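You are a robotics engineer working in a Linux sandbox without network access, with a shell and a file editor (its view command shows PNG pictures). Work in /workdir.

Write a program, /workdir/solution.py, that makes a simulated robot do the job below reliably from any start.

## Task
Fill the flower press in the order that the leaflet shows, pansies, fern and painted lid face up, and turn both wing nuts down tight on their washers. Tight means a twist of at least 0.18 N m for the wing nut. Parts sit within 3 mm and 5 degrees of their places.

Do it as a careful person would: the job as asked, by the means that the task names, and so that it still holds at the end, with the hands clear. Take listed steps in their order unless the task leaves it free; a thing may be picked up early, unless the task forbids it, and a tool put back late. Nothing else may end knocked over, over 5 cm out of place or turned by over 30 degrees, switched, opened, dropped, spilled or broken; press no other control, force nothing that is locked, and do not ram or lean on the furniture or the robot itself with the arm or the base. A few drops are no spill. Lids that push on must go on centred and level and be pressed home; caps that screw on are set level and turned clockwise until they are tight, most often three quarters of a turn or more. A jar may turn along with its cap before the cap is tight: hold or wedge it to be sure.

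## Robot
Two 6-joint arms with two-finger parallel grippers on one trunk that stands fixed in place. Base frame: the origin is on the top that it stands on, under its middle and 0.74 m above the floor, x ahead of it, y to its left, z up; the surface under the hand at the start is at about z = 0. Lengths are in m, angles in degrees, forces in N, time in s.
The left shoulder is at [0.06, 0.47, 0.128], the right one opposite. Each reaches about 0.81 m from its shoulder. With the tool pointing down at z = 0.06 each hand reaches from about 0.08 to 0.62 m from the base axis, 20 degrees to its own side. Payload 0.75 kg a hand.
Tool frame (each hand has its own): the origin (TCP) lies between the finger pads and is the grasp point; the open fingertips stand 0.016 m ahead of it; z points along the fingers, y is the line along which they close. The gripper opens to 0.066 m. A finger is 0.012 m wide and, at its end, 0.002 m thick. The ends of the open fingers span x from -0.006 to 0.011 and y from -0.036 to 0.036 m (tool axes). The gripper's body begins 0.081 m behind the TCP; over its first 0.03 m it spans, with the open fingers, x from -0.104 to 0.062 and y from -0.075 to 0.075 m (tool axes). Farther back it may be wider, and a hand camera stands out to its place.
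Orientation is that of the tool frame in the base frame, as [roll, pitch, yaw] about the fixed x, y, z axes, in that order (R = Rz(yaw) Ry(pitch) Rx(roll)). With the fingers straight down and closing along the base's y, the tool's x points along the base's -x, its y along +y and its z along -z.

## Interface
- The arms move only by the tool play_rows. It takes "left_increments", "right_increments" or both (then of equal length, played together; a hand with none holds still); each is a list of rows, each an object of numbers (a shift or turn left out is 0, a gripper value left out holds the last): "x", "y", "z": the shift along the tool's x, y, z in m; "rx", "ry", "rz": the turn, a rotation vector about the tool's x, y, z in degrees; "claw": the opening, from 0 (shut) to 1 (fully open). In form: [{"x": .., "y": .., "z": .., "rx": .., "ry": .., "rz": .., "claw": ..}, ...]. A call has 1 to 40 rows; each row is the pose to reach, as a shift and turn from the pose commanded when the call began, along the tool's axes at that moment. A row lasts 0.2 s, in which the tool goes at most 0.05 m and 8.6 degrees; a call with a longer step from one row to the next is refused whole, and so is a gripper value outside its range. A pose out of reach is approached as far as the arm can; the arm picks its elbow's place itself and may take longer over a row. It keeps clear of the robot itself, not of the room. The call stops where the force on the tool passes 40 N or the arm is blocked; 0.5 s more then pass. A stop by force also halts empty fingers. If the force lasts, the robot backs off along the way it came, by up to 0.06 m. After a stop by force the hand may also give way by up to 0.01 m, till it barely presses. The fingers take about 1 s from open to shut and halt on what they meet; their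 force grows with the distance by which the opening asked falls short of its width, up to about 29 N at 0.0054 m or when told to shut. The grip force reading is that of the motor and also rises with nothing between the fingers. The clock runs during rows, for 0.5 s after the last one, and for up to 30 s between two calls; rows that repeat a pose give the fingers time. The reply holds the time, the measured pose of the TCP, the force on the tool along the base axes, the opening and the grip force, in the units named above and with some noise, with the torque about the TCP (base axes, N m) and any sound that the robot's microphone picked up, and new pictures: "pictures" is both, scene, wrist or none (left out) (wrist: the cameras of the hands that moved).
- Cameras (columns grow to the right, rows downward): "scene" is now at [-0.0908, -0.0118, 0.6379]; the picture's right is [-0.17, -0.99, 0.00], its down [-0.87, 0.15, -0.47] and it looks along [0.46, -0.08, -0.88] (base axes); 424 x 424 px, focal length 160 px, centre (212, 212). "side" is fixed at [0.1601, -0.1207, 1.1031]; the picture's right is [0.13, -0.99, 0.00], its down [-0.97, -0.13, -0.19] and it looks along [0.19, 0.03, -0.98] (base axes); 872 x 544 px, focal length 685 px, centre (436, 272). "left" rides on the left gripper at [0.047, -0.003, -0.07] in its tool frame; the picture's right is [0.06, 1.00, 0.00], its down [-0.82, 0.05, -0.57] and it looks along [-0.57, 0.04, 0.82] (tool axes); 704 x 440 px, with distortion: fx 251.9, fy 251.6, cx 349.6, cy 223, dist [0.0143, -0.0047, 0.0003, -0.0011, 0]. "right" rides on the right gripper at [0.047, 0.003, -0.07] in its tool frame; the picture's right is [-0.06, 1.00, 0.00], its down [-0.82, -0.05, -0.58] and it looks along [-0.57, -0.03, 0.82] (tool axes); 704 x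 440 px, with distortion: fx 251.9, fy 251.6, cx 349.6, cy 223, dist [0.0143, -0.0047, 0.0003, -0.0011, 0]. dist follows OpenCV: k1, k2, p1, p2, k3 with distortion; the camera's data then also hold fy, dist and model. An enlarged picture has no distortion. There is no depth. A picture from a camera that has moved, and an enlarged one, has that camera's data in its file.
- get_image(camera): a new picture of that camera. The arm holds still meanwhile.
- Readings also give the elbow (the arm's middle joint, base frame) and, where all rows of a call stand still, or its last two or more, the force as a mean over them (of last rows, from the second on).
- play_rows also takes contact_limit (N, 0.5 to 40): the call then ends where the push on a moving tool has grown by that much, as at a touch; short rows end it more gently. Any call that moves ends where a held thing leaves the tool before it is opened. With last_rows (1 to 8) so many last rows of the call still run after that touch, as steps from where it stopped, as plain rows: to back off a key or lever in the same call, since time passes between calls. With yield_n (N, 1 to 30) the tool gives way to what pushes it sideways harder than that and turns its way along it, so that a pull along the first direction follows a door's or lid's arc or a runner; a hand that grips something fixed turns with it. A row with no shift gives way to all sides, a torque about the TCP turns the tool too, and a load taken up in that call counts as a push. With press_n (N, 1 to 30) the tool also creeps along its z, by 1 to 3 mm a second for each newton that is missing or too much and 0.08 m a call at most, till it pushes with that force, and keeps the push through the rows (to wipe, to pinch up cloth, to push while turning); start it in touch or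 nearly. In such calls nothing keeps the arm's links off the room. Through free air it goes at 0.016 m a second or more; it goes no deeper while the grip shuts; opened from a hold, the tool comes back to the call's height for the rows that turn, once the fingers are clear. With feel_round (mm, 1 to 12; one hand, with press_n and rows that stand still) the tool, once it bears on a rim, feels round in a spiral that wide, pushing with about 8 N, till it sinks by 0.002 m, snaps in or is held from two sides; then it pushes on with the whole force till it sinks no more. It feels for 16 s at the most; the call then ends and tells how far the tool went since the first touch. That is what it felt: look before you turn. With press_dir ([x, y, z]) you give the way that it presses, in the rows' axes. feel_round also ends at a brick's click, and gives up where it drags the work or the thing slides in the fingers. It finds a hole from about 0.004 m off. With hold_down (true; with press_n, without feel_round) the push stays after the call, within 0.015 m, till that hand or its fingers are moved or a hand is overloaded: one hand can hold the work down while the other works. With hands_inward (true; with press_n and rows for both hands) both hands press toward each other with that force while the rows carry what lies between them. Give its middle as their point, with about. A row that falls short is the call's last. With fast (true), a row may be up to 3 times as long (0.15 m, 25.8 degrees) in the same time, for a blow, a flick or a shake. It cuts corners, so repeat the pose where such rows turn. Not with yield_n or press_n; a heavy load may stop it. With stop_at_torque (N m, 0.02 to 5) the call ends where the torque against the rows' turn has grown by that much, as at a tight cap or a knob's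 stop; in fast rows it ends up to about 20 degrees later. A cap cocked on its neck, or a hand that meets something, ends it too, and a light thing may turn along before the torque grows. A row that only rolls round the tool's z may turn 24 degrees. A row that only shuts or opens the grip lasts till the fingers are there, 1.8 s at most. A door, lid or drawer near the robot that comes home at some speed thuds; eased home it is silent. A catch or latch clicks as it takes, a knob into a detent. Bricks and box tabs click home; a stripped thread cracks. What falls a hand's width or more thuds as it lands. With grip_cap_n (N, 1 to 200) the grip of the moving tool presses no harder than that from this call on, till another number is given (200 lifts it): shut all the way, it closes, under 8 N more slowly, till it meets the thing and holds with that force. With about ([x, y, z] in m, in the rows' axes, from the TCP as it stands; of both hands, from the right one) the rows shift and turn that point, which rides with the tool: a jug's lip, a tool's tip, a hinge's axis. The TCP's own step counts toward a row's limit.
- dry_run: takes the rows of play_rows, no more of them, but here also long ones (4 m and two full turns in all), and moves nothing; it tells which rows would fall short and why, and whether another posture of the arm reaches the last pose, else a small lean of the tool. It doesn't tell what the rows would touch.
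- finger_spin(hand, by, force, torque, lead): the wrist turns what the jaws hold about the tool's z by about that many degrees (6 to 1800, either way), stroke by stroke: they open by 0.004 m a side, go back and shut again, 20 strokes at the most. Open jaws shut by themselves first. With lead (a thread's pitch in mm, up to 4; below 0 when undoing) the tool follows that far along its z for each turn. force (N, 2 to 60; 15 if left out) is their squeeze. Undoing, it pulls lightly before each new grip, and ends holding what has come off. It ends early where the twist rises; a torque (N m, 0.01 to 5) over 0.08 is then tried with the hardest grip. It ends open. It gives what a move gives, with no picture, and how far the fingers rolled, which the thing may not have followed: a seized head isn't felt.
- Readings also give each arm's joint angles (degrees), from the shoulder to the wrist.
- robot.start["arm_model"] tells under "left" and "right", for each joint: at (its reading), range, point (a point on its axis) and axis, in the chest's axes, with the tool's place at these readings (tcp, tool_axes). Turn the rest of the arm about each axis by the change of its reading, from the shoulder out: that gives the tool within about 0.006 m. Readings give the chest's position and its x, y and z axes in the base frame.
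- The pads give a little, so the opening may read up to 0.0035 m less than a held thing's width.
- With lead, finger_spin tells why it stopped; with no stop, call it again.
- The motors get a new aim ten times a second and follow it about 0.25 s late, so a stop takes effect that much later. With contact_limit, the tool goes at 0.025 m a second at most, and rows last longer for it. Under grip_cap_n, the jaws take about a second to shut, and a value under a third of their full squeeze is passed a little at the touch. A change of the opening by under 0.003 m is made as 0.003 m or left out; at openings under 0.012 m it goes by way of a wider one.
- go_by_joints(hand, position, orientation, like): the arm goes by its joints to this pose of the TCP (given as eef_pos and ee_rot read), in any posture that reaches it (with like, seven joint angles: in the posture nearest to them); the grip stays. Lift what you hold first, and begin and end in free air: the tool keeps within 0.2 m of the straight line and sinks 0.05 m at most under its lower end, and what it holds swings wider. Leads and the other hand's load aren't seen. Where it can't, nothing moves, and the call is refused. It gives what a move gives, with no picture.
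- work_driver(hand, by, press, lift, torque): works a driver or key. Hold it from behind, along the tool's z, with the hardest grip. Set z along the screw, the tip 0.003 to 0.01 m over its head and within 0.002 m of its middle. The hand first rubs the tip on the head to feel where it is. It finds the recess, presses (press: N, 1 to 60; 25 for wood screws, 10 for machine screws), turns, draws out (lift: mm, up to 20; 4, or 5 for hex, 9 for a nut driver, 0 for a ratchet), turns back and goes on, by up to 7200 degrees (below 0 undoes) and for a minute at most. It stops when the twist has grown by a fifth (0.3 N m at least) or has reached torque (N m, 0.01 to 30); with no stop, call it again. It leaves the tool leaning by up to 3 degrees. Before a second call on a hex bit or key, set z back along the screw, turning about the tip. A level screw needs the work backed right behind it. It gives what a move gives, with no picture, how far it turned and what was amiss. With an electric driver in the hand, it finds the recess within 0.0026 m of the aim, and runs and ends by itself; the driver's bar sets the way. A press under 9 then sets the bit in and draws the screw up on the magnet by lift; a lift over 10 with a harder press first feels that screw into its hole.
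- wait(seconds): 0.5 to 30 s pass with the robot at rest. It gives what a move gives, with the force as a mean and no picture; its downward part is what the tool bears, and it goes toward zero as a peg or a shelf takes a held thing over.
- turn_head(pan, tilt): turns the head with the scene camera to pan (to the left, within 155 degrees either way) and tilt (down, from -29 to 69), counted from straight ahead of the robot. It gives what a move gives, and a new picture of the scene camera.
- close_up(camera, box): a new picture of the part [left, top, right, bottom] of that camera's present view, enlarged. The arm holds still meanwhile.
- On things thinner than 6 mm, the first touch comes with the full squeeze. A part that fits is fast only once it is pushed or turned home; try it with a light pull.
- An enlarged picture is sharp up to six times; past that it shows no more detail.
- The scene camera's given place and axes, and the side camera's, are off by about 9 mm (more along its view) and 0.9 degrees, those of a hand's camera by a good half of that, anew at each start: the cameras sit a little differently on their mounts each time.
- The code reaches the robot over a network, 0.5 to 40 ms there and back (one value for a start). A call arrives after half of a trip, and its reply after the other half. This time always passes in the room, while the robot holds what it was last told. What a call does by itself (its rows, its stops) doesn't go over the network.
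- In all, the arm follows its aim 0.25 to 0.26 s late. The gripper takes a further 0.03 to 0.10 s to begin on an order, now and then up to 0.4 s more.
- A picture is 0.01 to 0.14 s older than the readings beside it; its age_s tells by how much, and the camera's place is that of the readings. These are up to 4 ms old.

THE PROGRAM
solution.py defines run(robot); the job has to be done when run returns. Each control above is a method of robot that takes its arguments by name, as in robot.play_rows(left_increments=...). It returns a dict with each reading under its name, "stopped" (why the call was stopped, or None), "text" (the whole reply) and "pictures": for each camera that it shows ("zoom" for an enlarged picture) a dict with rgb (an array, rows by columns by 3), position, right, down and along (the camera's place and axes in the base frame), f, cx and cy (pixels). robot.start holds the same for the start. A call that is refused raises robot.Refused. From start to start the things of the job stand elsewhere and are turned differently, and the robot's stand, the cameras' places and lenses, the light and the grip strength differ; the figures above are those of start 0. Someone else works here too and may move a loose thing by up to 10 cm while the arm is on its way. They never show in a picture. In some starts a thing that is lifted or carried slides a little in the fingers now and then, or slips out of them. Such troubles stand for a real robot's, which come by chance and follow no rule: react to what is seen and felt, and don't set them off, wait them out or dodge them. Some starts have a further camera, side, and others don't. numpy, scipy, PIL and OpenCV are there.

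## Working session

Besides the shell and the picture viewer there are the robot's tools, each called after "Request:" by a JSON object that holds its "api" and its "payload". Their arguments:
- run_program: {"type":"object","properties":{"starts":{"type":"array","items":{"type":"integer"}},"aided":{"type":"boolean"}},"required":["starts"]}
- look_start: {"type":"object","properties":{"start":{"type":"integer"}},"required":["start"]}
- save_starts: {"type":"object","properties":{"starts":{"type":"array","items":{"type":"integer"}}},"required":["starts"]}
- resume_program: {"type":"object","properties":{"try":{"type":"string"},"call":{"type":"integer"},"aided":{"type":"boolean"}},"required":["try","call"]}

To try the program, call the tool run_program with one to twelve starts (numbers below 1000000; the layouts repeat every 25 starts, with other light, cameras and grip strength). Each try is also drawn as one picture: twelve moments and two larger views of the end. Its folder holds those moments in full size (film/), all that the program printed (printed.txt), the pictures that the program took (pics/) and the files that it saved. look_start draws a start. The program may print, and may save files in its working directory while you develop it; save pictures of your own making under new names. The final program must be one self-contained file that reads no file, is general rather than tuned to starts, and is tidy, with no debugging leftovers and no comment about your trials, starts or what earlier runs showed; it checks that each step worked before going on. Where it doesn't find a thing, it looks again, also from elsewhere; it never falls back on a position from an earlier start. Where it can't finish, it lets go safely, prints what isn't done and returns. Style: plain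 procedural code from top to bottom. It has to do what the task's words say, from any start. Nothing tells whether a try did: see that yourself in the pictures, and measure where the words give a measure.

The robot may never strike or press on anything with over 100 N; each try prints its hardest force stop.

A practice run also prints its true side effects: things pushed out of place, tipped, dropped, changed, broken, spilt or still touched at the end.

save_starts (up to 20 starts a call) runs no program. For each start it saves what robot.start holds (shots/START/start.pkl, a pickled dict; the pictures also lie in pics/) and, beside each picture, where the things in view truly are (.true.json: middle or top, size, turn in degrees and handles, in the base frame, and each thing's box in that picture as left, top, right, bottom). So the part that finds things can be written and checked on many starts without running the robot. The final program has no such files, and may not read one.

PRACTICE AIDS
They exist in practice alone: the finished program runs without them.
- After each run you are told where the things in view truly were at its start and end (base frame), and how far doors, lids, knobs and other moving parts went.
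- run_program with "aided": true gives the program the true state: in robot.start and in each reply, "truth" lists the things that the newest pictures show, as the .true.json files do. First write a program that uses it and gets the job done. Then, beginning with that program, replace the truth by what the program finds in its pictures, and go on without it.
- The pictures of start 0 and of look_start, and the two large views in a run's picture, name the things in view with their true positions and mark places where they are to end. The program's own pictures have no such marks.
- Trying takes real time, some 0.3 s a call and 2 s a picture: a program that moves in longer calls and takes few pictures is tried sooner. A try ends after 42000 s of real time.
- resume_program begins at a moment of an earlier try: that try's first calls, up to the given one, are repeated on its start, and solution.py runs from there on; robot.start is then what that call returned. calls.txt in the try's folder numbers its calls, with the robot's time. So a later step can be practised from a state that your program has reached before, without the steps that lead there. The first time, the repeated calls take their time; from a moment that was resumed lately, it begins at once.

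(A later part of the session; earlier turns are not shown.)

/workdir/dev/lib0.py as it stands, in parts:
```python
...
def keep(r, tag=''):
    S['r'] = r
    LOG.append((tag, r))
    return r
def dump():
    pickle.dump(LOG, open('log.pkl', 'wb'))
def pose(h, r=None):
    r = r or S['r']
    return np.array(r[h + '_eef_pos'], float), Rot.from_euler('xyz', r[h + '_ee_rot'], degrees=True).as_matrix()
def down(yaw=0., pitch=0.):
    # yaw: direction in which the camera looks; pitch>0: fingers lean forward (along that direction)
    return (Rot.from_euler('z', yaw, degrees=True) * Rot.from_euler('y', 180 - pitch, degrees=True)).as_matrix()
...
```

Request:
{"api": "run_program", "payload": {"starts": [0], "aided": true}}

```text
start 0: the program ran to its end; ended at 25 s after 21 calls; force stops 0; side effects: none; picture: runs/004_start0/film.png
truly, at the start (base frame, m): flower press base middle [0.438, -0.142, 0.05], turned 125.0 degrees; corrugated card middle [0.398, 0.015, 0.023], turned -180.0 degrees; pansy blotter middle [0.398, -0.381, 0.023], turned -180.0 degrees; felt pad middle [0.398, -0.297, 0.023], turned -180.0 degrees; corrugated card middle [0.398, 0.183, 0.023], turned -180.0 degrees; fern blotter middle [0.398, 0.099, 0.023], turned -180.0 degrees; felt pad middle [0.397, 0.267, 0.023], turned -180.0 degrees; corrugated card middle [0.399, -0.549, 0.023], turned -180.0 degrees; painted press lid middle [0.398, -0.465, 0.027], turned -180.0 degrees; thick washer middle [0.308, -0.046, 0.023], turned 90.0 degrees; thick washer middle [0.308, -0.236, 0.023], turned 90.0 degrees; wing nut middle [0.257, -0.189, 0.02], turned -97.0 degrees; wing nut middle [0.251, -0.259, 0.02], turned 125.0 degrees; flower press project board middle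 [0.378, -0.141, 0.011], turned -90.0 degrees
truly, at the end (base frame, m): flower press base middle [0.438, -0.142, 0.05], turned 125.0 degrees; corrugated card middle [0.398, 0.015, 0.023], turned -180.0 degrees; pansy blotter middle [0.398, -0.381, 0.023], turned -180.0 degrees; felt pad middle [0.398, -0.297, 0.023], turned -180.0 degrees; corrugated card middle [0.398, 0.183, 0.023], turned -180.0 degrees; fern blotter middle [0.398, 0.099, 0.023], turned -180.0 degrees; felt pad middle [0.397, 0.267, 0.023], turned -180.0 degrees; corrugated card middle [0.399, -0.549, 0.023], turned -180.0 degrees; painted press lid middle [0.398, -0.465, 0.027], turned -180.0 degrees; thick washer middle [0.308, -0.046, 0.023], turned 90.0 degrees; thick washer middle [0.308, -0.236, 0.023], turned 90.0 degrees; wing nut middle [0.257, -0.189, 0.02], turned -97.0 degrees; wing nut middle [0.251, -0.259, 0.02], turned 125.0 degrees; flower press project board middle [0.378, -0.141, 0.011], turned -90.0 degrees; flower press leaflet middle [0.737, -0.087, 0.133], turned -86.0 degrees; yellow baby t-shirt middle [0.709, -0.463, 0.036], its own corners (two of the hem, then the upper outer ends) [[0.686, -0.425, 0.005], [0.766, -0.426, 0.006], [0.704, -0.553, 0.005], [0.635, -0.432, 0.006]], the middle of its top edge [0.656, -0.479, 0.01], 23% lying open
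3], 'yaw': 90.0, 'tilt': 0, 'foot_top_z': [0.021, 0.024]}, {'name': 'thick washer', 'centre':
['Refused', 'start']
park left t 2.8 err [ 1.8 -2.5  0. ] [-0.4 -0.2 -0.3] F [4.9, -6.1, 3.9] gap 0.0659 0.0 None
park right t 4.8 err [2.1 4.  1.4] [ 0.1  0.4 -0.1] F [6.1, 1.6, 5.5] gap 0.0659 0.1 None
time_s: 4.8
left_eef_pos: [0.201, 0.2988, 0.2495]
left_ee_rot: [-179.7, 0.1, 179.8]
left_wrist_force: [3.8, -6.3, 3.1]
left_ft_torque: [-0.19, -0.2, 0.03]
left_finger_gap: 0.0659
left_grip_force: 0.0
left_joint angles: [50.4, -26.1, 0.0, 111.2, 0.2, 94.6, 50.2]
left_elbow: [0.0101, 0.53, 0.4239]
right_eef_pos: [0.2521, -0.446, 0.2514]
right_ee_rot: [179.9, -0.4, 179.9]
right_wrist_force: [6.1, 1.6, 5.5]
right_ft_torque: [-0.11, 0.23, -0.02]
right_finger_gap: 0.0659
right_grip_force: 0.1
right_joint angles: [7.0, -30.9, 0.0, 114.2, 0.1, 97.1, 7.1]
right_elbow: [-0.042, -0.4821, 0.4159]
right joints allow a turn about the tool's z of: [160.0, -180.0]
chest position: [-0.0, -0.0, 0.128]
chest axes: [[1.0, 0.0, 0.0], [0.0, 1.0, 0.0], [0.0, 0.0, 1.0]]
head pan, tilt: [-9.7, 62.1]
4.24 times; it has an f, cx and cy of its own
{'position': array([-0.0709, -0.0157,  0.6621]), 'right': array([-0.1744, -0.9847,  0.    ]), 'down': array([-0.6954,  0.1231, -0.708 ]), 'along': array([ 0.6972, -0.1235, -0.7062]), 'f': 679.7, 'cx': 212.0, 'cy': 368.9, 'age_s': 0.045, 'rgb': (424, 424, 3)}
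nut right t 9.7 err [-2.1 -6.2  1.7] [-0.3 -0.5  0.2] F [-5.4, -7.5, -2.7] gap 0.0659 0.0 None
nut right t 10.8 err [2.3 7.3 3.5] [ 0.7 -0.5  0.1] F [0.2, 1.5, 3.1] gap 0.0659 0.0 None
{'position': array([ 0.2398, -0.1797,  0.1276]), 'right': array([0.0586, 0.9982, 0.0115]), 'down': array([ 0.8114, -0.0543,  0.582 ]), 'along': array([ 0.5816, -0.0248, -0.8131]), 'f': 559.9, 'cx': 350.7, 'cy': 492.6, 'age_s': 0.04, 'rgb': (442, 704, 3)}
wash right t 13.1 err [ 0.   1.9 -2.5] [ 0.1 -0.1 -0.1] F [1.2, 1.5, 1.9] gap 0.0659 0.0 None
layers right t 15.9 err [-0.3 -2.4 -8. ] [-0.3  1.2 -0.1] F [7.2, 2.5, -2.0] gap 0.0659 0.1 None
layers right t 16.9 err [ 1.7 -2.1 11.4] [ 0.3 -1.1  0. ] F [1.1, 0.1, 4.0] gap 0.0659 0.1 None
up right t 18.4 err [-1.3 -1.3 -4.8] [-0.3  0.5 -0.2] F [-8.0, -5.0, -2.7] gap 0.0659 0.1 None
base right t 20.1 err [-2.3  1.   0.8] [-0.4  0.1  0.5] F [-7.5, -7.0, -1.5] gap 0.0659 0.1 None
base right t 21.5 err [  1.5   1.8 -11.6] [-0.5  1.5 -0.2] F [9.3, 6.0, -1.6] gap 0.0659 0.1 None
leaf right t 24.9 err [-0.2 -1.4 -4.3] [-0.4  0.2  0. ] F [1.9, -0.7, -6.2] gap 0.0 20.5 None
```

```bash
cd /workdir && ls runs/004_start0 runs/004_start0/pics runs/004_start0/film; cat runs/004_start0/calls.txt | cut -c1-200
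```

```text
runs/004_start0:
calls.txt
film
film.png
log.pkl
pics
printed.txt
solution.py

runs/004_start0/film:
00_0s.png
01_5s.png
02_5s.png
03_6s.png
04_6s.png
05_12s.png
06_12s.png
07_18s.png
08_18s.png
09_25s.png
10_25s.png
11_25s.png

runs/004_start0/pics:
000_left.json
000_left.png
000_right.json
000_right.png
000_scene.json
000_scene.png
000_side.json
000_side.png
001_left.json
001_left.png
002_right.json
002_right.png
002_scene.json
002_scene.png
003_scene.json
003_scene.png
004_zoom.json
004_zoom.png
005_zoom.json
005_zoom.png
007_right.json
007_right.png
008_right.json
008_right.png
009_zoom.json
009_zoom.png
012_right.json
012_right.png
013_zoom.json
013_zoom.png
015_right.json
015_right.png
016_right.json
016_right.png
019_right.json
019_right.png
020_right.json
020_right.png
021_zoom.json
021_zoom.png
023_right.json
023_right.png
1 2.8 s play_rows
2 4.8 s play_rows
3 6.0 s turn_head
4 6.0 s close_up
5 6.1 s close_up
6 7.1 s wait
7 9.7 s play_rows
8 10.8 s play_rows
9 10.9 s close_up
10 11.9 s wait
11 13.1 s play_rows
12 13.1 s close_up
13 14.2 s wait
14 15.9 s play_rows
15 16.9 s play_rows
16 18.4 s play_rows
17 20.1 s play_rows
18 21.5 s play_rows
19 21.6 s close_up
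20 22.6 s wait
21 24.9 s play_rows
```

View /workdir/runs/004_start0/film.png

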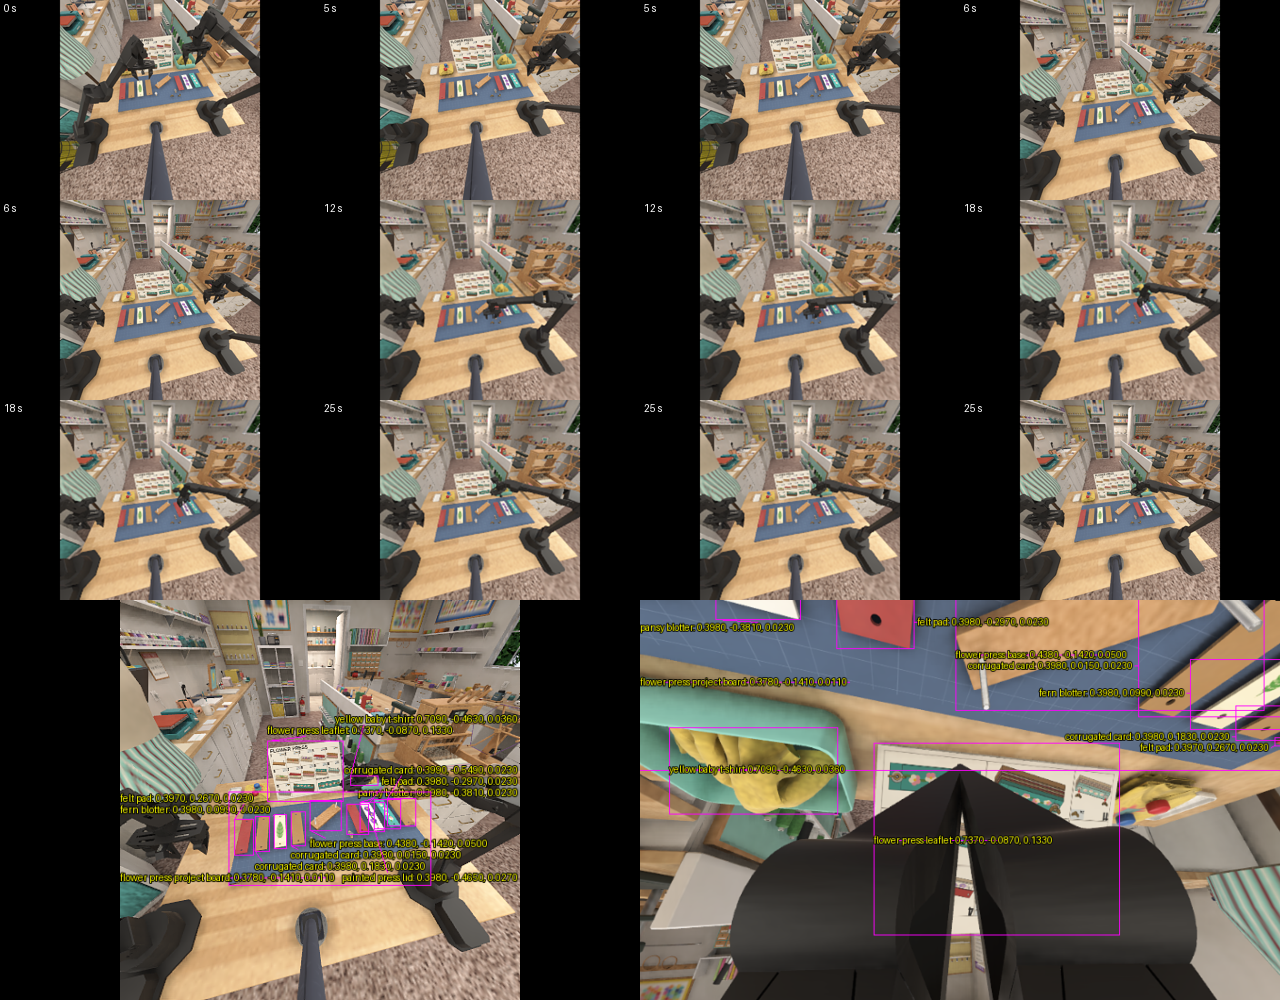

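```bash
cd /workdir && cat > dev/mont.py <<'E'
import sys,cv2,numpy as np
def mont(ims,out,cols=2,w=704):
    ims=[cv2.resize(i,(w,int(i.shape[0]*w/i.shape[1])),interpolation=cv2.INTER_AREA if w<i.shape[1] else cv2.INTER_CUBIC) for i in ims]
    h=max(i.shape[0] for i in ims)
    rows=(len(ims)+cols-1)//cols
    M=np.zeros((rows*h,cols*w,3),np.uint8)
    for k,i in enumerate(ims): M[k//cols*h:k//cols*h+i.shape[0],k%cols*w:k%cols*w+w]=i
    cv2.imwrite(out,M)
if __name__=='__main__':
    out,cols,w=sys.argv[1],int(sys.argv[2]),int(sys.argv[3])
    ims=[]
    for f in sys.argv[4:]:
        i=cv2.imread(f); cv2.putText(i,f.split('/')[-1][:-4],(4,16),0,0.55,(0,255,255),1); ims.append(i)
    mont(ims,out,cols,w)
E
P=runs/004_start0/pics; python3 dev/mont.py pics/a1.png 2 700 $P/004_zoom.png $P/005_zoom.png; python3 dev/mont.py pics/a2.png 2 704 $P/008_right.png $P/009_zoom.png $P/013_zoom.png $P/016_right.png $P/019_right.png $P/021_zoom.png
```

```text
(no output)
```

View /workdir/pics/a1.png

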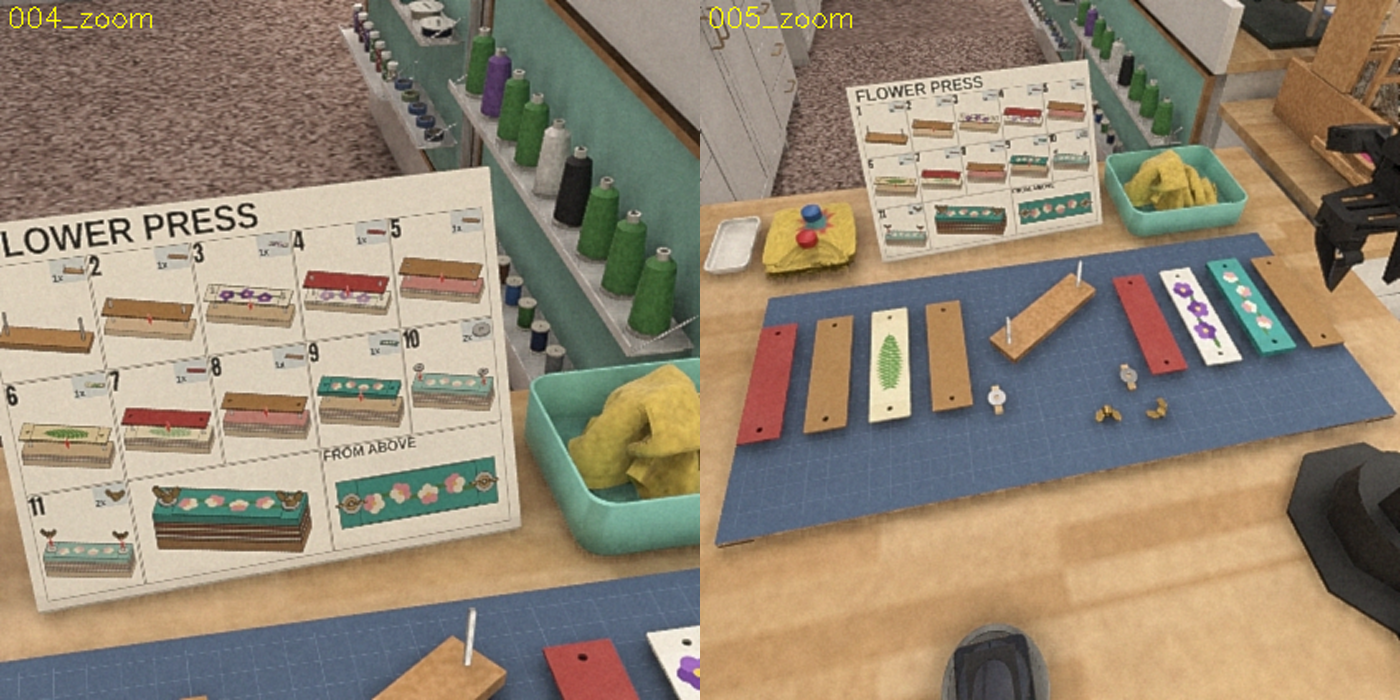

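View /workdir/pics/a2.png

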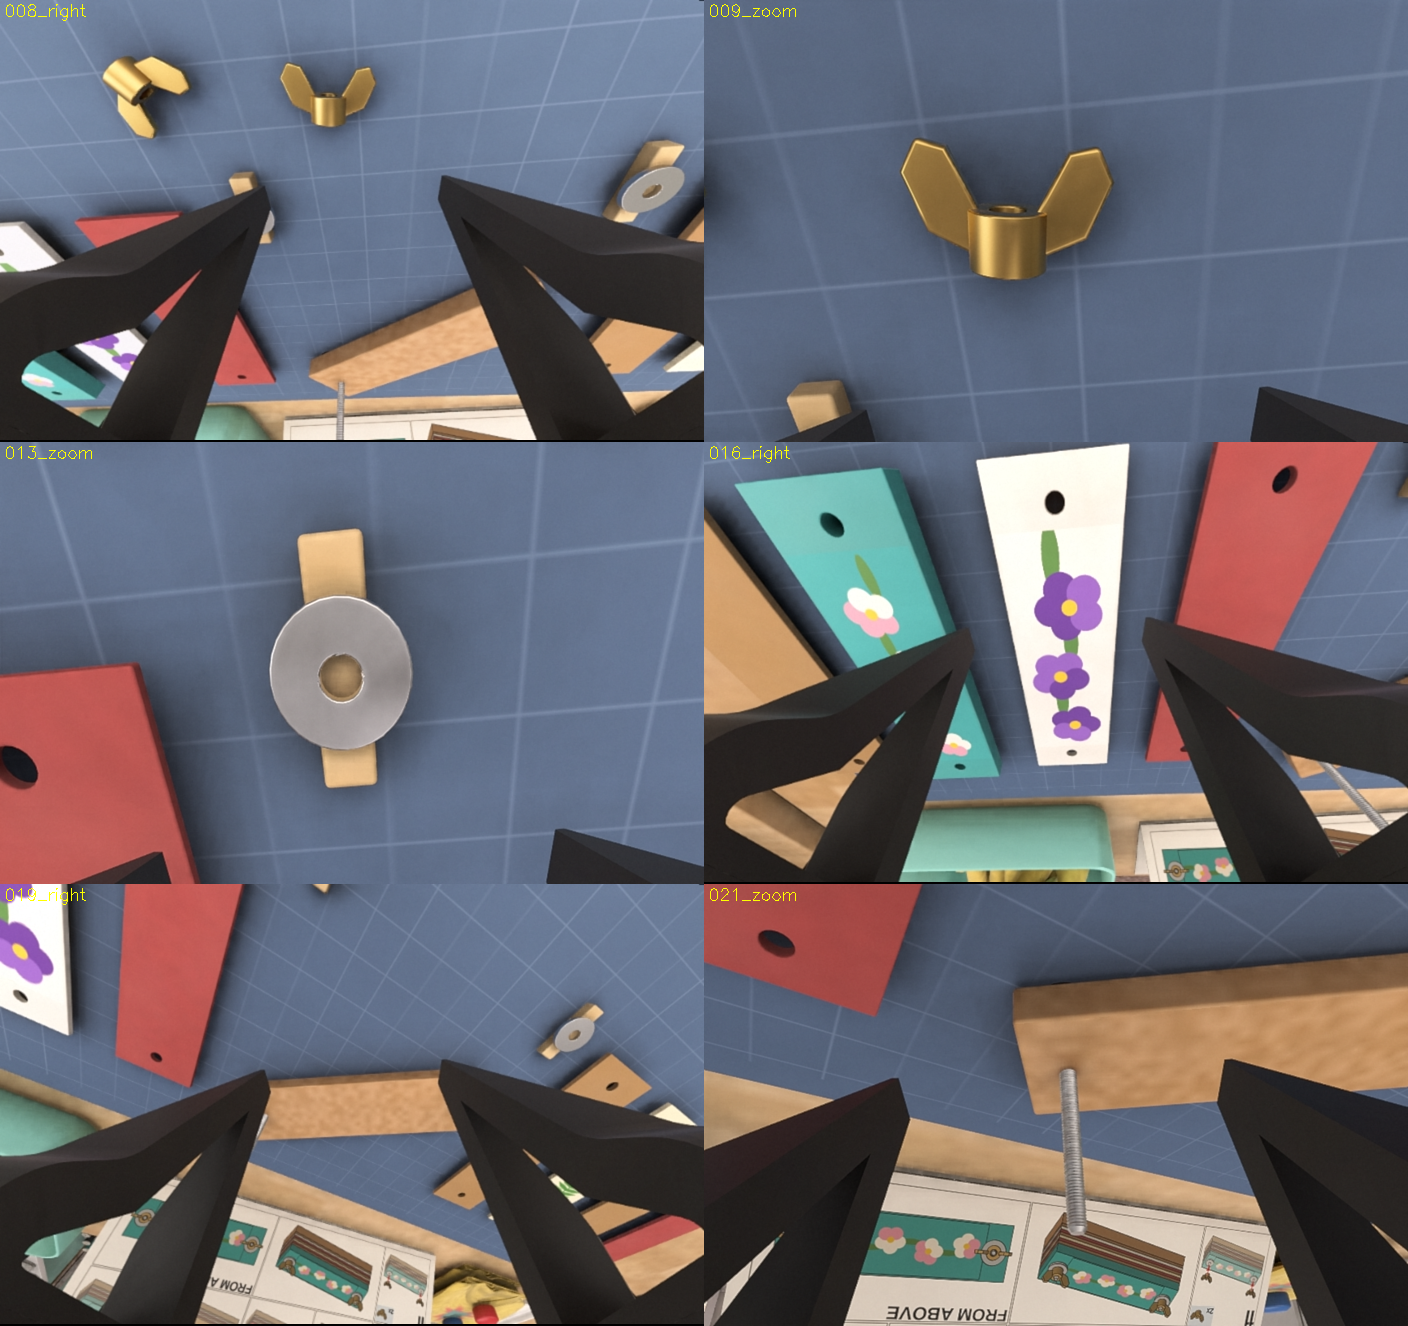

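```bash
cd /workdir && cat > dev/leaf.py <<'E'
import pickle,json,glob,numpy as np,cv2,sys
sys.path.insert(0,'dev')
from mont import mont
def proj(p,X):
    d=X-p['position']; z=d@p['along']
    return np.stack([p['cx']+p['f']*(d@p['right'])/z,p['cy']+p['f']*(d@p['down'])/z],-1)
ims=[]
for s in range(25):
    st=pickle.load(open(f'shots/{s}/start.pkl','rb'))
    T=[t for f in glob.glob(f'shots/{s}/pics/*.true.json') for t in json.load(open(f))['things']]
    print(s,set((t['name'][:6],t['tilt']) for t in T if t.get('tilt')), set(tuple(t['size']) for t in T if 'size' in t and t['name'][:4] in ('corr','felt','fern','pans','pain','wing','thic')) if s%8==0 else '')
    L=[t for t in T if 'leaflet' in t['name']]
    c=np.array(L[0]['centre']) if L else np.array([.735,-.1,.133]); y=np.radians(L[0]['yaw'] if L else -90)
    u=np.array([np.cos(y),np.sin(y),0]); n=np.array([-u[1],u[0],0]); v=n*0.135+[0,0,0.265]
    a,b=np.meshgrid(np.linspace(-.23,.23,300),np.linspace(.55,-.55,200))
    X=c-n*0.028+a[...,None]*u+b[...,None]*v
    best=None
    for cam in ('side','scene'):
        p=st['pictures'][cam]; q=proj(p,X).astype(np.float32)
        im=cv2.remap(p['rgb'],q[...,0],q[...,1],cv2.INTER_CUBIC)
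        best=im if best is None else np.where(best.sum(-1,keepdims=True)==0,im,best)
    ims.append(best[...,::-1].copy())
mont(ims,'pics/leaf.png',5,300)
E
python3 dev/leaf.py
```

```text
0 {('wing n', 90)} {(0.19, 0.054, 0.012), (0.024, 0.024, 0.003), (0.036, 0.014, 0.02), (0.19, 0.054, 0.004)}
1 {('wing n', 90)} 
2 {('wing n', 90)} 
3 {('wing n', 90)} 
4 {('wing n', 90)} 
5 {('wing n', 90)} 
6 {('wing n', 90)} 
7 {('wing n', 90)} 
8 {('wing n', 90)} {(0.19, 0.054, 0.012), (0.024, 0.024, 0.003), (0.036, 0.014, 0.02), (0.19, 0.054, 0.004)}
9 {('wing n', 90)} 
10 {('wing n', 90)} 
11 {('wing n', 90)} 
12 {('wing n', 90)} 
13 {('wing n', 90)} 
14 {('wing n', 90)} 
15 {('wing n', 90)} 
16 {('wing n', 90)} {(0.19, 0.054, 0.012), (0.024, 0.024, 0.003), (0.036, 0.014, 0.02), (0.19, 0.054, 0.004)}
17 {('wing n', 90)} 
18 {('wing n', 90)} 
19 {('wing n', 90)} 
20 {('wing n', 90)} 
21 {('wing n', 90)} 
22 {('wing n', 90)} 
23 {('wing n', 90)} 
24 {('wing n', 90)} {(0.19, 0.054, 0.012), (0.024, 0.024, 0.003), (0.036, 0.014, 0.02), (0.19, 0.054, 0.004)}
```

View /workdir/pics/leaf.png

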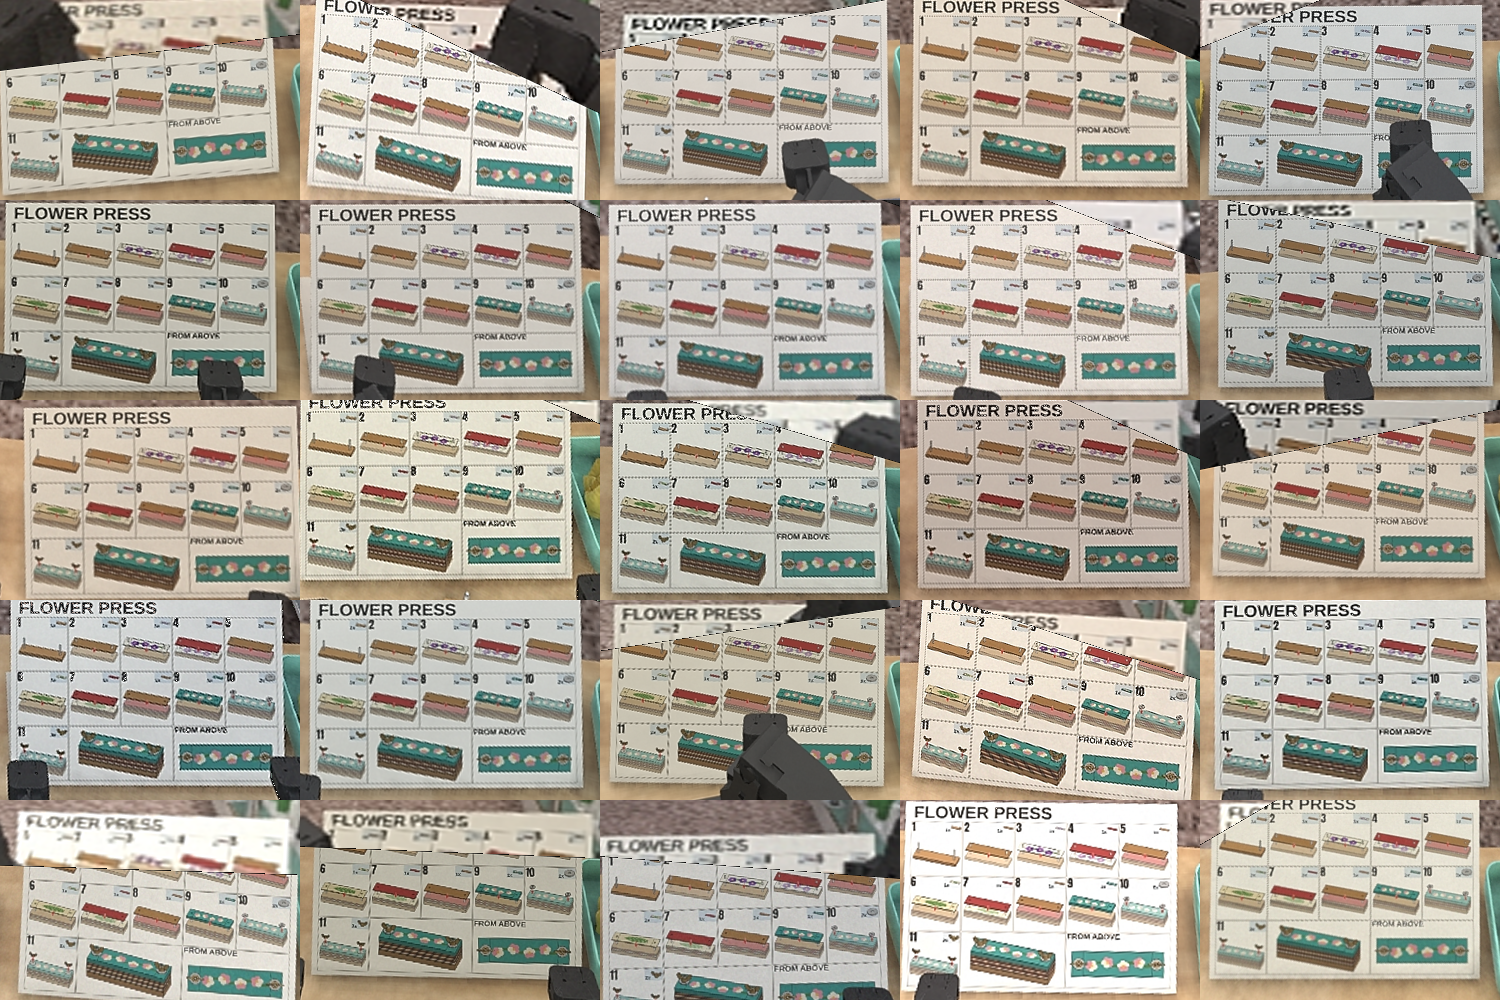

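```bash
cd /workdir && cat > dev/v0.py <<'E'
import numpy as np, cv2, pickle
from scipy.spatial.transform import Rotation as Rot
from scipy.optimize import least_squares
def cam_of(p):
    K=np.array([[p['f'],0,p['cx']],[0,p.get('fy',p['f']),p['cy']],[0,0,1.]])
    R=np.column_stack([p['right'],p['down'],p['along']]); R=Rot.from_matrix(R).as_matrix()
    rgb=p['rgb']
    if 'dist' in p: rgb=cv2.undistort(rgb,K,np.array(p['dist'],float))
    return dict(K=K,R=R,p=np.array(p['position'],float),rgb=rgb)
def project(c,X):
    q=(np.asarray(X)-c['p'])@c['R']
    return q[...,:2]/q[...,2:]*[c['K'][0,0],c['K'][1,1]]+c['K'][:2,2]
def rays(c,uv):
    uv=np.asarray(uv,float)
    q=(uv-c['K'][:2,2])/[c['K'][0,0],c['K'][1,1]]
    return np.concatenate([q,np.ones_like(q[...,:1])],-1)@c['R'].T
def onplane(c,uv,z):
    d=rays(c,uv); return c['p']+d*((z-c['p'][2])/d[...,2:])
def rect(c,x0,x1,y0,y1,z,res):
    Y,X=np.meshgrid(np.arange(y1,y0,-res),np.arange(x1,x0,-res))
    q=project(c,np.stack([X,Y,X*0+z],-1)).astype(np.float32)
    return cv2.remap(c['rgb'],q[...,0],q[...,1],cv2.INTER_CUBIC)
E
cat > dev/t1.py <<'E'
import sys; sys.path.insert(0,'dev')
from v0 import *
from mont import mont
L=pickle.load(open('runs/004_start0/log.pkl','rb'))
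for i,(t,r) in enumerate(L): print(i,t,list(r.get('pictures',{})),[k for k in r if k not in ('pictures','text')][:4])
c=cam_of(L[7][1]['pictures']['right'])
a=rect(c,0.15,0.6,-0.62,0.1,0.013,0.0005)
g=cv2.cvtColor(a,cv2.COLOR_RGB2GRAY).astype(np.float32)
h=np.clip(128+8*(cv2.GaussianBlur(g,(0,0),1)-cv2.GaussianBlur(g,(0,0),5)),0,255).astype(np.uint8)
cv2.imwrite('pics/a1.png',h)
E
python3 dev/t1.py
```

```text
0 start ['scene', 'right', 'left', 'side'] ['stopped', 'time_s', 'left_eef_pos', 'left_ee_rot']
1 park ['left'] ['stopped', 'time_s', 'left_eef_pos', 'left_ee_rot']
2 park ['scene', 'right'] ['stopped', 'time_s', 'left_eef_pos', 'left_ee_rot']
3 head ['scene'] ['stopped', 'time_s', 'left_eef_pos', 'left_ee_rot']
4 leaf ['zoom'] ['stopped', '4.24 times; it has an f, cx and cy of its own', 'truth']
5 board ['zoom'] ['stopped', '1.93 times; it has an f, cx and cy of its own', 'truth']
6  [] ['stopped', 'time_s', 'left_eef_pos', 'left_ee_rot']
7 nut ['right'] ['stopped', 'time_s', 'left_eef_pos', 'left_ee_rot']
8 nut ['right'] ['stopped', 'time_s', 'left_eef_pos', 'left_ee_rot']
9 nutz ['zoom'] ['stopped', '2.22 times; it has an f, cx and cy of its own', 'truth']
10  [] ['stopped', 'time_s', 'left_eef_pos', 'left_ee_rot']
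11 wash ['right'] ['stopped', 'time_s', 'left_eef_pos', 'left_ee_rot']
12 washz ['zoom'] ['stopped', '2.22 times; it has an f, cx and cy of its own', 'truth']
13  [] ['stopped', 'time_s', 'left_eef_pos', 'left_ee_rot']
14 layers ['right'] ['stopped', 'time_s', 'left_eef_pos', 'left_ee_rot']
15 layers ['right'] ['stopped', 'time_s', 'left_eef_pos', 'left_ee_rot']
16 up [] ['stopped', 'time_s', 'left_eef_pos', 'left_ee_rot']
17 base ['right'] ['stopped', 'time_s', 'left_eef_pos', 'left_ee_rot']
18 base ['right'] ['stopped', 'time_s', 'left_eef_pos', 'left_ee_rot']
19 studz ['zoom'] ['stopped', '1.84 times; it has an f, cx and cy of its own', 'truth']
20  [] ['stopped', 'time_s', 'left_eef_pos', 'left_ee_rot']
21 leaf ['right'] ['stopped', 'time_s', 'left_eef_pos', 'left_ee_rot']
```

View /workdir/pics/a1.png

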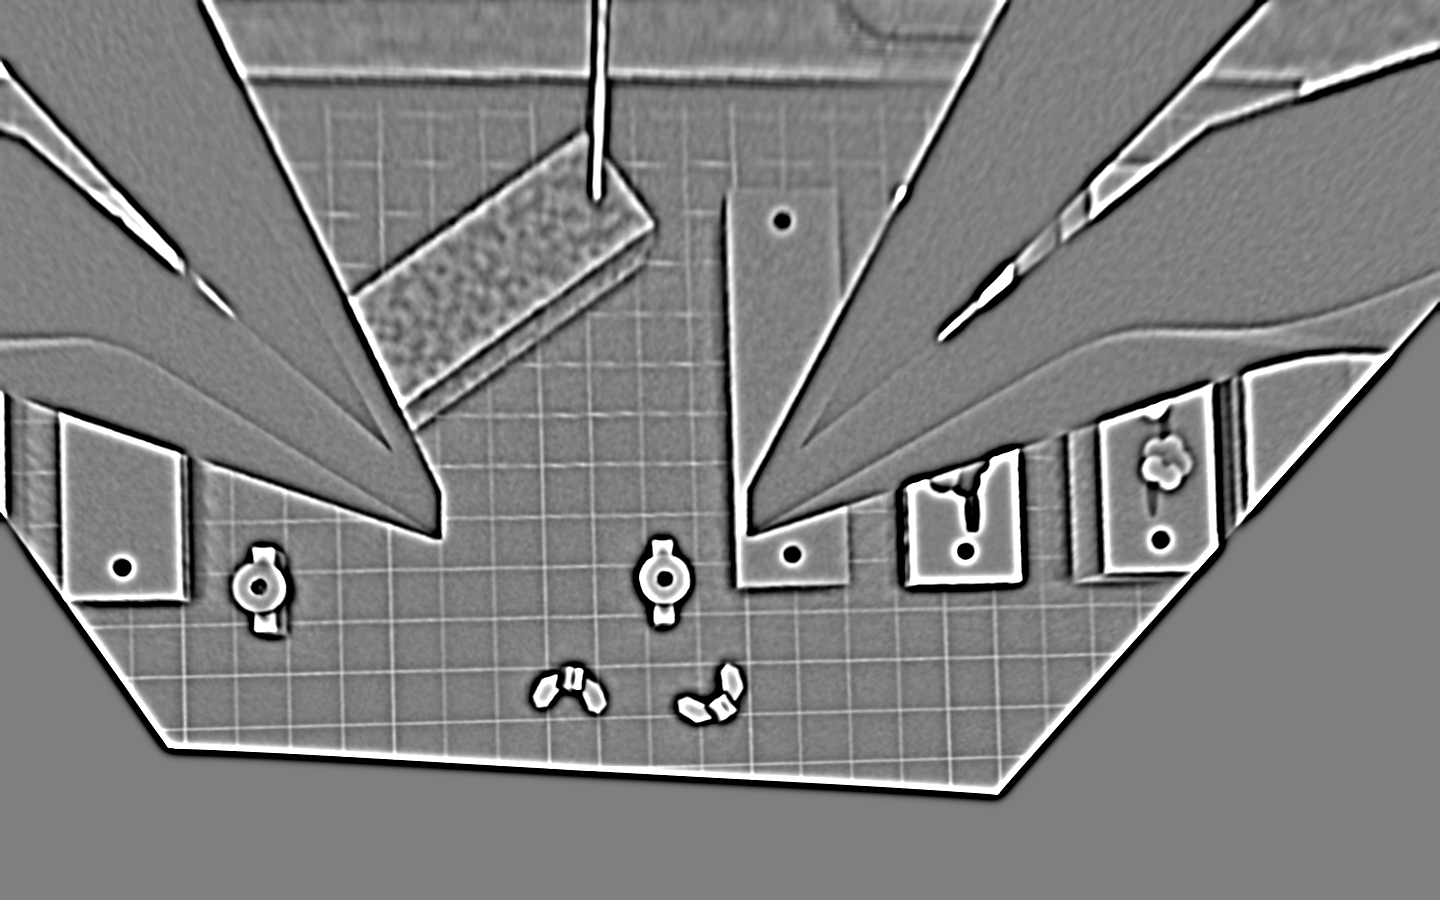

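```bash
cd /workdir && cat > dev/e2.py <<'E'
CMD = {}
def cmove(robot, h, p, R, tag='', step=0.03, hold=0, claw=None, **kw):
    p0, R0 = CMD[h]
    d = R0.T @ (np.array(p) - p0)
    rv = Rot.from_matrix(R0.T @ R).as_rotvec(degrees=True)
    n = int(max(1, np.ceil(np.linalg.norm(d) / step), np.ceil(np.linalg.norm(rv) / 8)))
    rows = [dict(zip(('x', 'y', 'z', 'rx', 'ry', 'rz'), map(float, np.r_[d * i / n, rv * i / n]))) for i in list(range(1, n + 1)) + [n] * hold]
    if claw is not None:
        for q in rows: q['claw'] = claw
    r = robot.play_rows(**{h + '_increments': rows}, **kw)
    CMD[h] = (np.array(p, float), R)
    r['cmd'] = (h,) + CMD[h]
    keep(r, tag)
    if r['stopped']: print(tag, r['text'])
    return r
def run(robot):
    keep(robot.start, 'start')
    rng = np.random.default_rng(1)
    for h in ('left', 'right'): CMD[h] = pose(h)
    t0 = time.time()
    try:
        cmove(robot, 'left', [0.2, 0.42, 0.25], down(0), 'park')
        cmove(robot, 'right', [0.15, -0.62, 0.25], down(-40), 'park')
        keep(robot.turn_head(pan=-8, tilt=55), 'head')
        for box in ([100, 150, 220, 270], [160, 150, 280, 270], [220, 150, 340, 270], [90, 90, 334, 334]):
            keep(robot.close_up(camera='scene', box=box), 'scenez')
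        for h, sg in (('right', -1), ('left', 1)):
            for k in range(14):
                y = sg * rng.uniform(0.03, 0.36); x = rng.uniform(0.23, 0.3 if abs(y) < 0.15 else 0.4)
                yaw = -sg * rng.uniform(-20, 100); pitch = rng.choice([0, 0, 0, 30])
                cmove(robot, h, [x, y, rng.uniform(0.11, 0.16) if k % 3 else 0.075], down(yaw, pitch), 'cal', hold=2, pictures='wrist')
            p = np.array([0.26, sg * 0.04, 0.12]); R = down(-sg * 90)
            cmove(robot, h, p, R, 'fr0', pictures='wrist')
            keep(robot.wait(seconds=1), 'w'); keep(robot.wait(seconds=3), 'w')
            for ax in range(3):
                for d in [1, 2, 3, 4, 6, 8, 10, 12, 11, 10, 9, 8, 6, 4, 2, 0, -2, -4, -8, 0]:
                    cmove(robot, h, p + np.eye(3)[ax] * d / 1000, R, 'fr%d' % ax, **({'pictures': 'wrist'} if d in (12, -8) else {}))
            for claw in (0.8, 0.5, 0.25, 0):
                cmove(robot, h, p, R, 'claw', claw=claw, hold=4, pictures='wrist')
            cmove(robot, h, [0.2, sg * 0.42, 0.25], down(0), 'park', claw=1)
            print(time.time() - t0)
    finally:
        dump()
E
cat dev/lib0.py dev/e2.py > solution.py
```

```text
(no output)
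```

Request:
{"api": "run_program", "payload": {"starts": [0,1,10,13], "aided": true}}

```text
start 0: the program ran to its end; ended at 200 s after 171 calls; force stops 0; side effects: none; picture: runs/005_start0/film.png
truly, at the start (base frame, m): flower press base middle [0.438, -0.142, 0.05], turned 125.0 degrees; corrugated card middle [0.398, 0.015, 0.023], turned -180.0 degrees; pansy blotter middle [0.398, -0.381, 0.023], turned -180.0 degrees; felt pad middle [0.398, -0.297, 0.023], turned -180.0 degrees; corrugated card middle [0.398, 0.183, 0.023], turned -180.0 degrees; fern blotter middle [0.398, 0.099, 0.023], turned -180.0 degrees; felt pad middle [0.397, 0.267, 0.023], turned -180.0 degrees; corrugated card middle [0.399, -0.549, 0.023], turned -180.0 degrees; painted press lid middle [0.398, -0.465, 0.027], turned -180.0 degrees; thick washer middle [0.308, -0.046, 0.023], turned 90.0 degrees; thick washer middle [0.308, -0.236, 0.023], turned 90.0 degrees; wing nut middle [0.257, -0.189, 0.02], turned -97.0 degrees; wing nut middle [0.251, -0.259, 0.02], turned 125.0 degrees; flower press project board middle [0.378, -0.141, 0.011], turned -90.0 degrees
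truly, at the end (base frame, m): flower press base middle [0.438, -0.142, 0.05], turned 125.0 degrees; corrugated card middle [0.398, 0.015, 0.023], turned -180.0 degrees; pansy blotter middle [0.398, -0.381, 0.023], turned -180.0 degrees; felt pad middle [0.398, -0.297, 0.023], turned -180.0 degrees; corrugated card middle [0.398, 0.183, 0.023], turned -180.0 degrees; fern blotter middle [0.398, 0.099, 0.023], turned -180.0 degrees; felt pad middle [0.397, 0.267, 0.023], turned -180.0 degrees; corrugated card middle [0.399, -0.549, 0.023], turned -180.0 degrees; painted press lid middle [0.398, -0.465, 0.027], turned -180.0 degrees; thick washer middle [0.308, -0.046, 0.023], turned 90.0 degrees; thick washer middle [0.308, -0.236, 0.023], turned 90.0 degrees; wing nut middle [0.257, -0.189, 0.02], turned -97.0 degrees; wing nut middle [0.251, -0.259, 0.02], turned 125.0 degrees; flower press project board middle [0.378, -0.141, 0.011], turned -90.0 degrees
116.73305249214172
223.65450167655945

start 1: the program ran to its end; ended at 196 s after 171 calls; force stops 0; side effects: none; picture: runs/005_start1/film.png
truly, at the start (base frame, m): flower press base middle [0.471, -0.064, 0.05], turned -35.0 degrees; corrugated card middle [0.395, 0.066, 0.023], turned -180.0 degrees; pansy blotter middle [0.395, -0.33, 0.023], turned -180.0 degrees; felt pad middle [0.395, -0.246, 0.023], turned -180.0 degrees; corrugated card middle [0.395, 0.234, 0.023], turned -180.0 degrees; fern blotter middle [0.395, 0.15, 0.023], turned -180.0 degrees; felt pad middle [0.395, 0.318, 0.023], turned -180.0 degrees; corrugated card middle [0.395, -0.498, 0.023], turned -180.0 degrees; painted press lid middle [0.395, -0.414, 0.027], turned -180.0 degrees; thick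 washer middle [0.305, 0.005, 0.023], turned 90.0 degrees; thick washer middle [0.305, -0.185, 0.023], turned 90.0 degrees; wing nut middle [0.235, -0.296, 0.02], turned -39.0 degrees; wing nut middle [0.246, -0.011, 0.02], turned 86.0 degrees; flower press project board middle [0.375, -0.09, 0.011], turned -90.0 degrees
truly, at the end (base frame, m): flower press base middle [0.471, -0.064, 0.05], turned -35.0 degrees; corrugated card middle [0.395, 0.066, 0.023], turned -180.0 degrees; pansy blotter middle [0.395, -0.33, 0.023], turned -180.0 degrees; felt pad middle [0.395, -0.246, 0.023], turned -180.0 degrees; corrugated card middle [0.395, 0.234, 0.023], turned -180.0 degrees; fern blotter middle [0.395, 0.15, 0.023], turned -180.0 degrees; felt pad middle [0.395, 0.318, 0.023], turned -180.0 degrees; corrugated card middle [0.395, -0.498, 0.023], turned -180.0 degrees; painted press lid middle [0.395, -0.414, 0.027], turned -180.0 degrees; thick washer middle [0.305, 0.005, 0.023], turned 90.0 degrees; thick washer middle [0.305, -0.185, 0.023], turned 90.0 degrees; wing nut middle [0.235, -0.296, 0.02], turned -39.0 degrees; wing nut middle [0.246, -0.011, 0.02], turned 86.0 degrees; flower press project board middle [0.375, -0.09, 0.011], turned -90.0 degrees
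118.07107520103455
225.99354529380798

start 10: the program ran to its end; ended at 198 s after 171 calls; force stops 0; side effects: none; picture: runs/005_start10/film.png
truly, at the start (base frame, m): flower press base middle [0.451, -0.06, 0.05], turned -18.0 degrees; corrugated card middle [0.386, 0.045, 0.023], turned -180.0 degrees; pansy blotter middle [0.39, -0.351, 0.023], turned -180.0 degrees; felt pad middle [0.389, -0.267, 0.023], turned -180.0 degrees; corrugated card middle [0.385, 0.213, 0.023], turned -180.0 degrees; fern blotter middle [0.386, 0.129, 0.023], turned -180.0 degrees; felt pad middle [0.385, 0.297, 0.023], turned -180.0 degrees; corrugated card middle [0.391, -0.519, 0.023], turned -180.0 degrees; painted press lid middle [0.39, -0.435, 0.027], turned -180.0 degrees; thick washer middle [0.297, -0.017, 0.023], turned 90.0 degrees; thick washer middle [0.298, -0.207, 0.023], turned 90.0 degrees; wing nut middle [0.236, -0.198, 0.02], turned 26.0 degrees; wing nut middle [0.249, 0.017, 0.02], turned -61.0 degrees; flower press project board middle [0.368, -0.111, 0.011], turned -90.0 degrees; flower press leaflet middle [0.72, -0.108, 0.133], turned -83.0 degrees; red cloth weight middle [0.663, 0.238, 0.05], turned 90.0 degrees
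truly, at the end (base frame, m): flower press base middle [0.451, -0.06, 0.05], turned -18.0 degrees; corrugated card middle [0.386, 0.045, 0.023], turned -180.0 degrees; pansy blotter middle [0.39, -0.351, 0.023], turned -180.0 degrees; felt pad middle [0.389, -0.267, 0.023], turned -180.0 degrees; corrugated card middle [0.385, 0.213, 0.023], turned -180.0 degrees; fern blotter middle [0.386, 0.129, 0.023], turned -180.0 degrees; felt pad middle [0.385, 0.297, 0.023], turned -180.0 degrees; corrugated card middle [0.391, -0.519, 0.023], turned -180.0 degrees; painted press lid middle [0.39, -0.435, 0.027], turned -180.0 degrees; thick washer middle [0.297, -0.017, 0.023], turned 90.0 degrees; thick washer middle [0.298, -0.207, 0.023], turned 90.0 degrees; wing nut middle [0.236, -0.198, 0.02], turned 26.0 degrees; wing nut middle [0.249, 0.017, 0.02], turned -61.0 degrees; flower press project board middle [0.368, -0.111, 0.011], turned -90.0 degrees
113.85002303123474
220.92400121688843

start 13: the program ran to its end; ended at 197 s after 171 calls; force stops 0; side effects: none; picture: runs/005_start13/film.png
truly, at the start (base frame, m): flower press base middle [0.413, -0.117, 0.05], turned -73.0 degrees; corrugated card middle [0.348, 0.046, 0.023], turned -177.0 degrees; pansy blotter middle [0.369, -0.35, 0.023], turned -177.0 degrees; felt pad middle [0.365, -0.266, 0.023], turned -177.0 degrees; corrugated card middle [0.339, 0.213, 0.023], turned -177.0 degrees; fern blotter middle [0.344, 0.129, 0.023], turned -177.0 degrees; felt pad middle [0.335, 0.297, 0.023], turned -177.0 degrees; corrugated card middle [0.378, -0.518, 0.023], turned -177.0 degrees; painted press lid middle [0.374, -0.434, 0.027], turned -177.0 degrees; thick washer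 middle [0.261, -0.02, 0.023], turned 93.0 degrees; thick washer middle [0.272, -0.21, 0.023], turned 93.0 degrees; wing nut middle [0.211, -0.183, 0.02], turned 24.0 degrees; wing nut middle [0.194, -0.243, 0.02], turned -39.0 degrees; flower press project board middle [0.336, -0.111, 0.011], turned -87.0 degrees; flower press leaflet middle [0.714, -0.092, 0.133], turned -97.0 degrees; red cloth weight middle [0.663, 0.238, 0.05], turned 90.0 degrees
truly, at the end (base frame, m): flower press base middle [0.413, -0.117, 0.05], turned -73.0 degrees; corrugated card middle [0.348, 0.046, 0.023], turned -177.0 degrees; pansy blotter middle [0.369, -0.35, 0.023], turned -177.0 degrees; felt pad middle [0.365, -0.266, 0.023], turned -177.0 degrees; corrugated card middle [0.339, 0.213, 0.023], turned -177.0 degrees; fern blotter middle [0.344, 0.129, 0.023], turned -177.0 degrees; felt pad middle [0.335, 0.297, 0.023], turned -177.0 degrees; corrugated card middle [0.378, -0.518, 0.023], turned -177.0 degrees; painted press lid middle [0.374, -0.434, 0.027], turned -177.0 degrees; thick washer middle [0.261, -0.02, 0.023], turned 93.0 degrees; thick washer middle [0.272, -0.21, 0.023], turned 93.0 degrees; wing nut middle [0.211, -0.183, 0.02], turned 24.0 degrees; wing nut middle [0.194, -0.243, 0.02], turned -39.0 degrees; flower press project board middle [0.336, -0.111, 0.011], turned -87.0 degrees
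116.76469039916992
224.13775205612183
```

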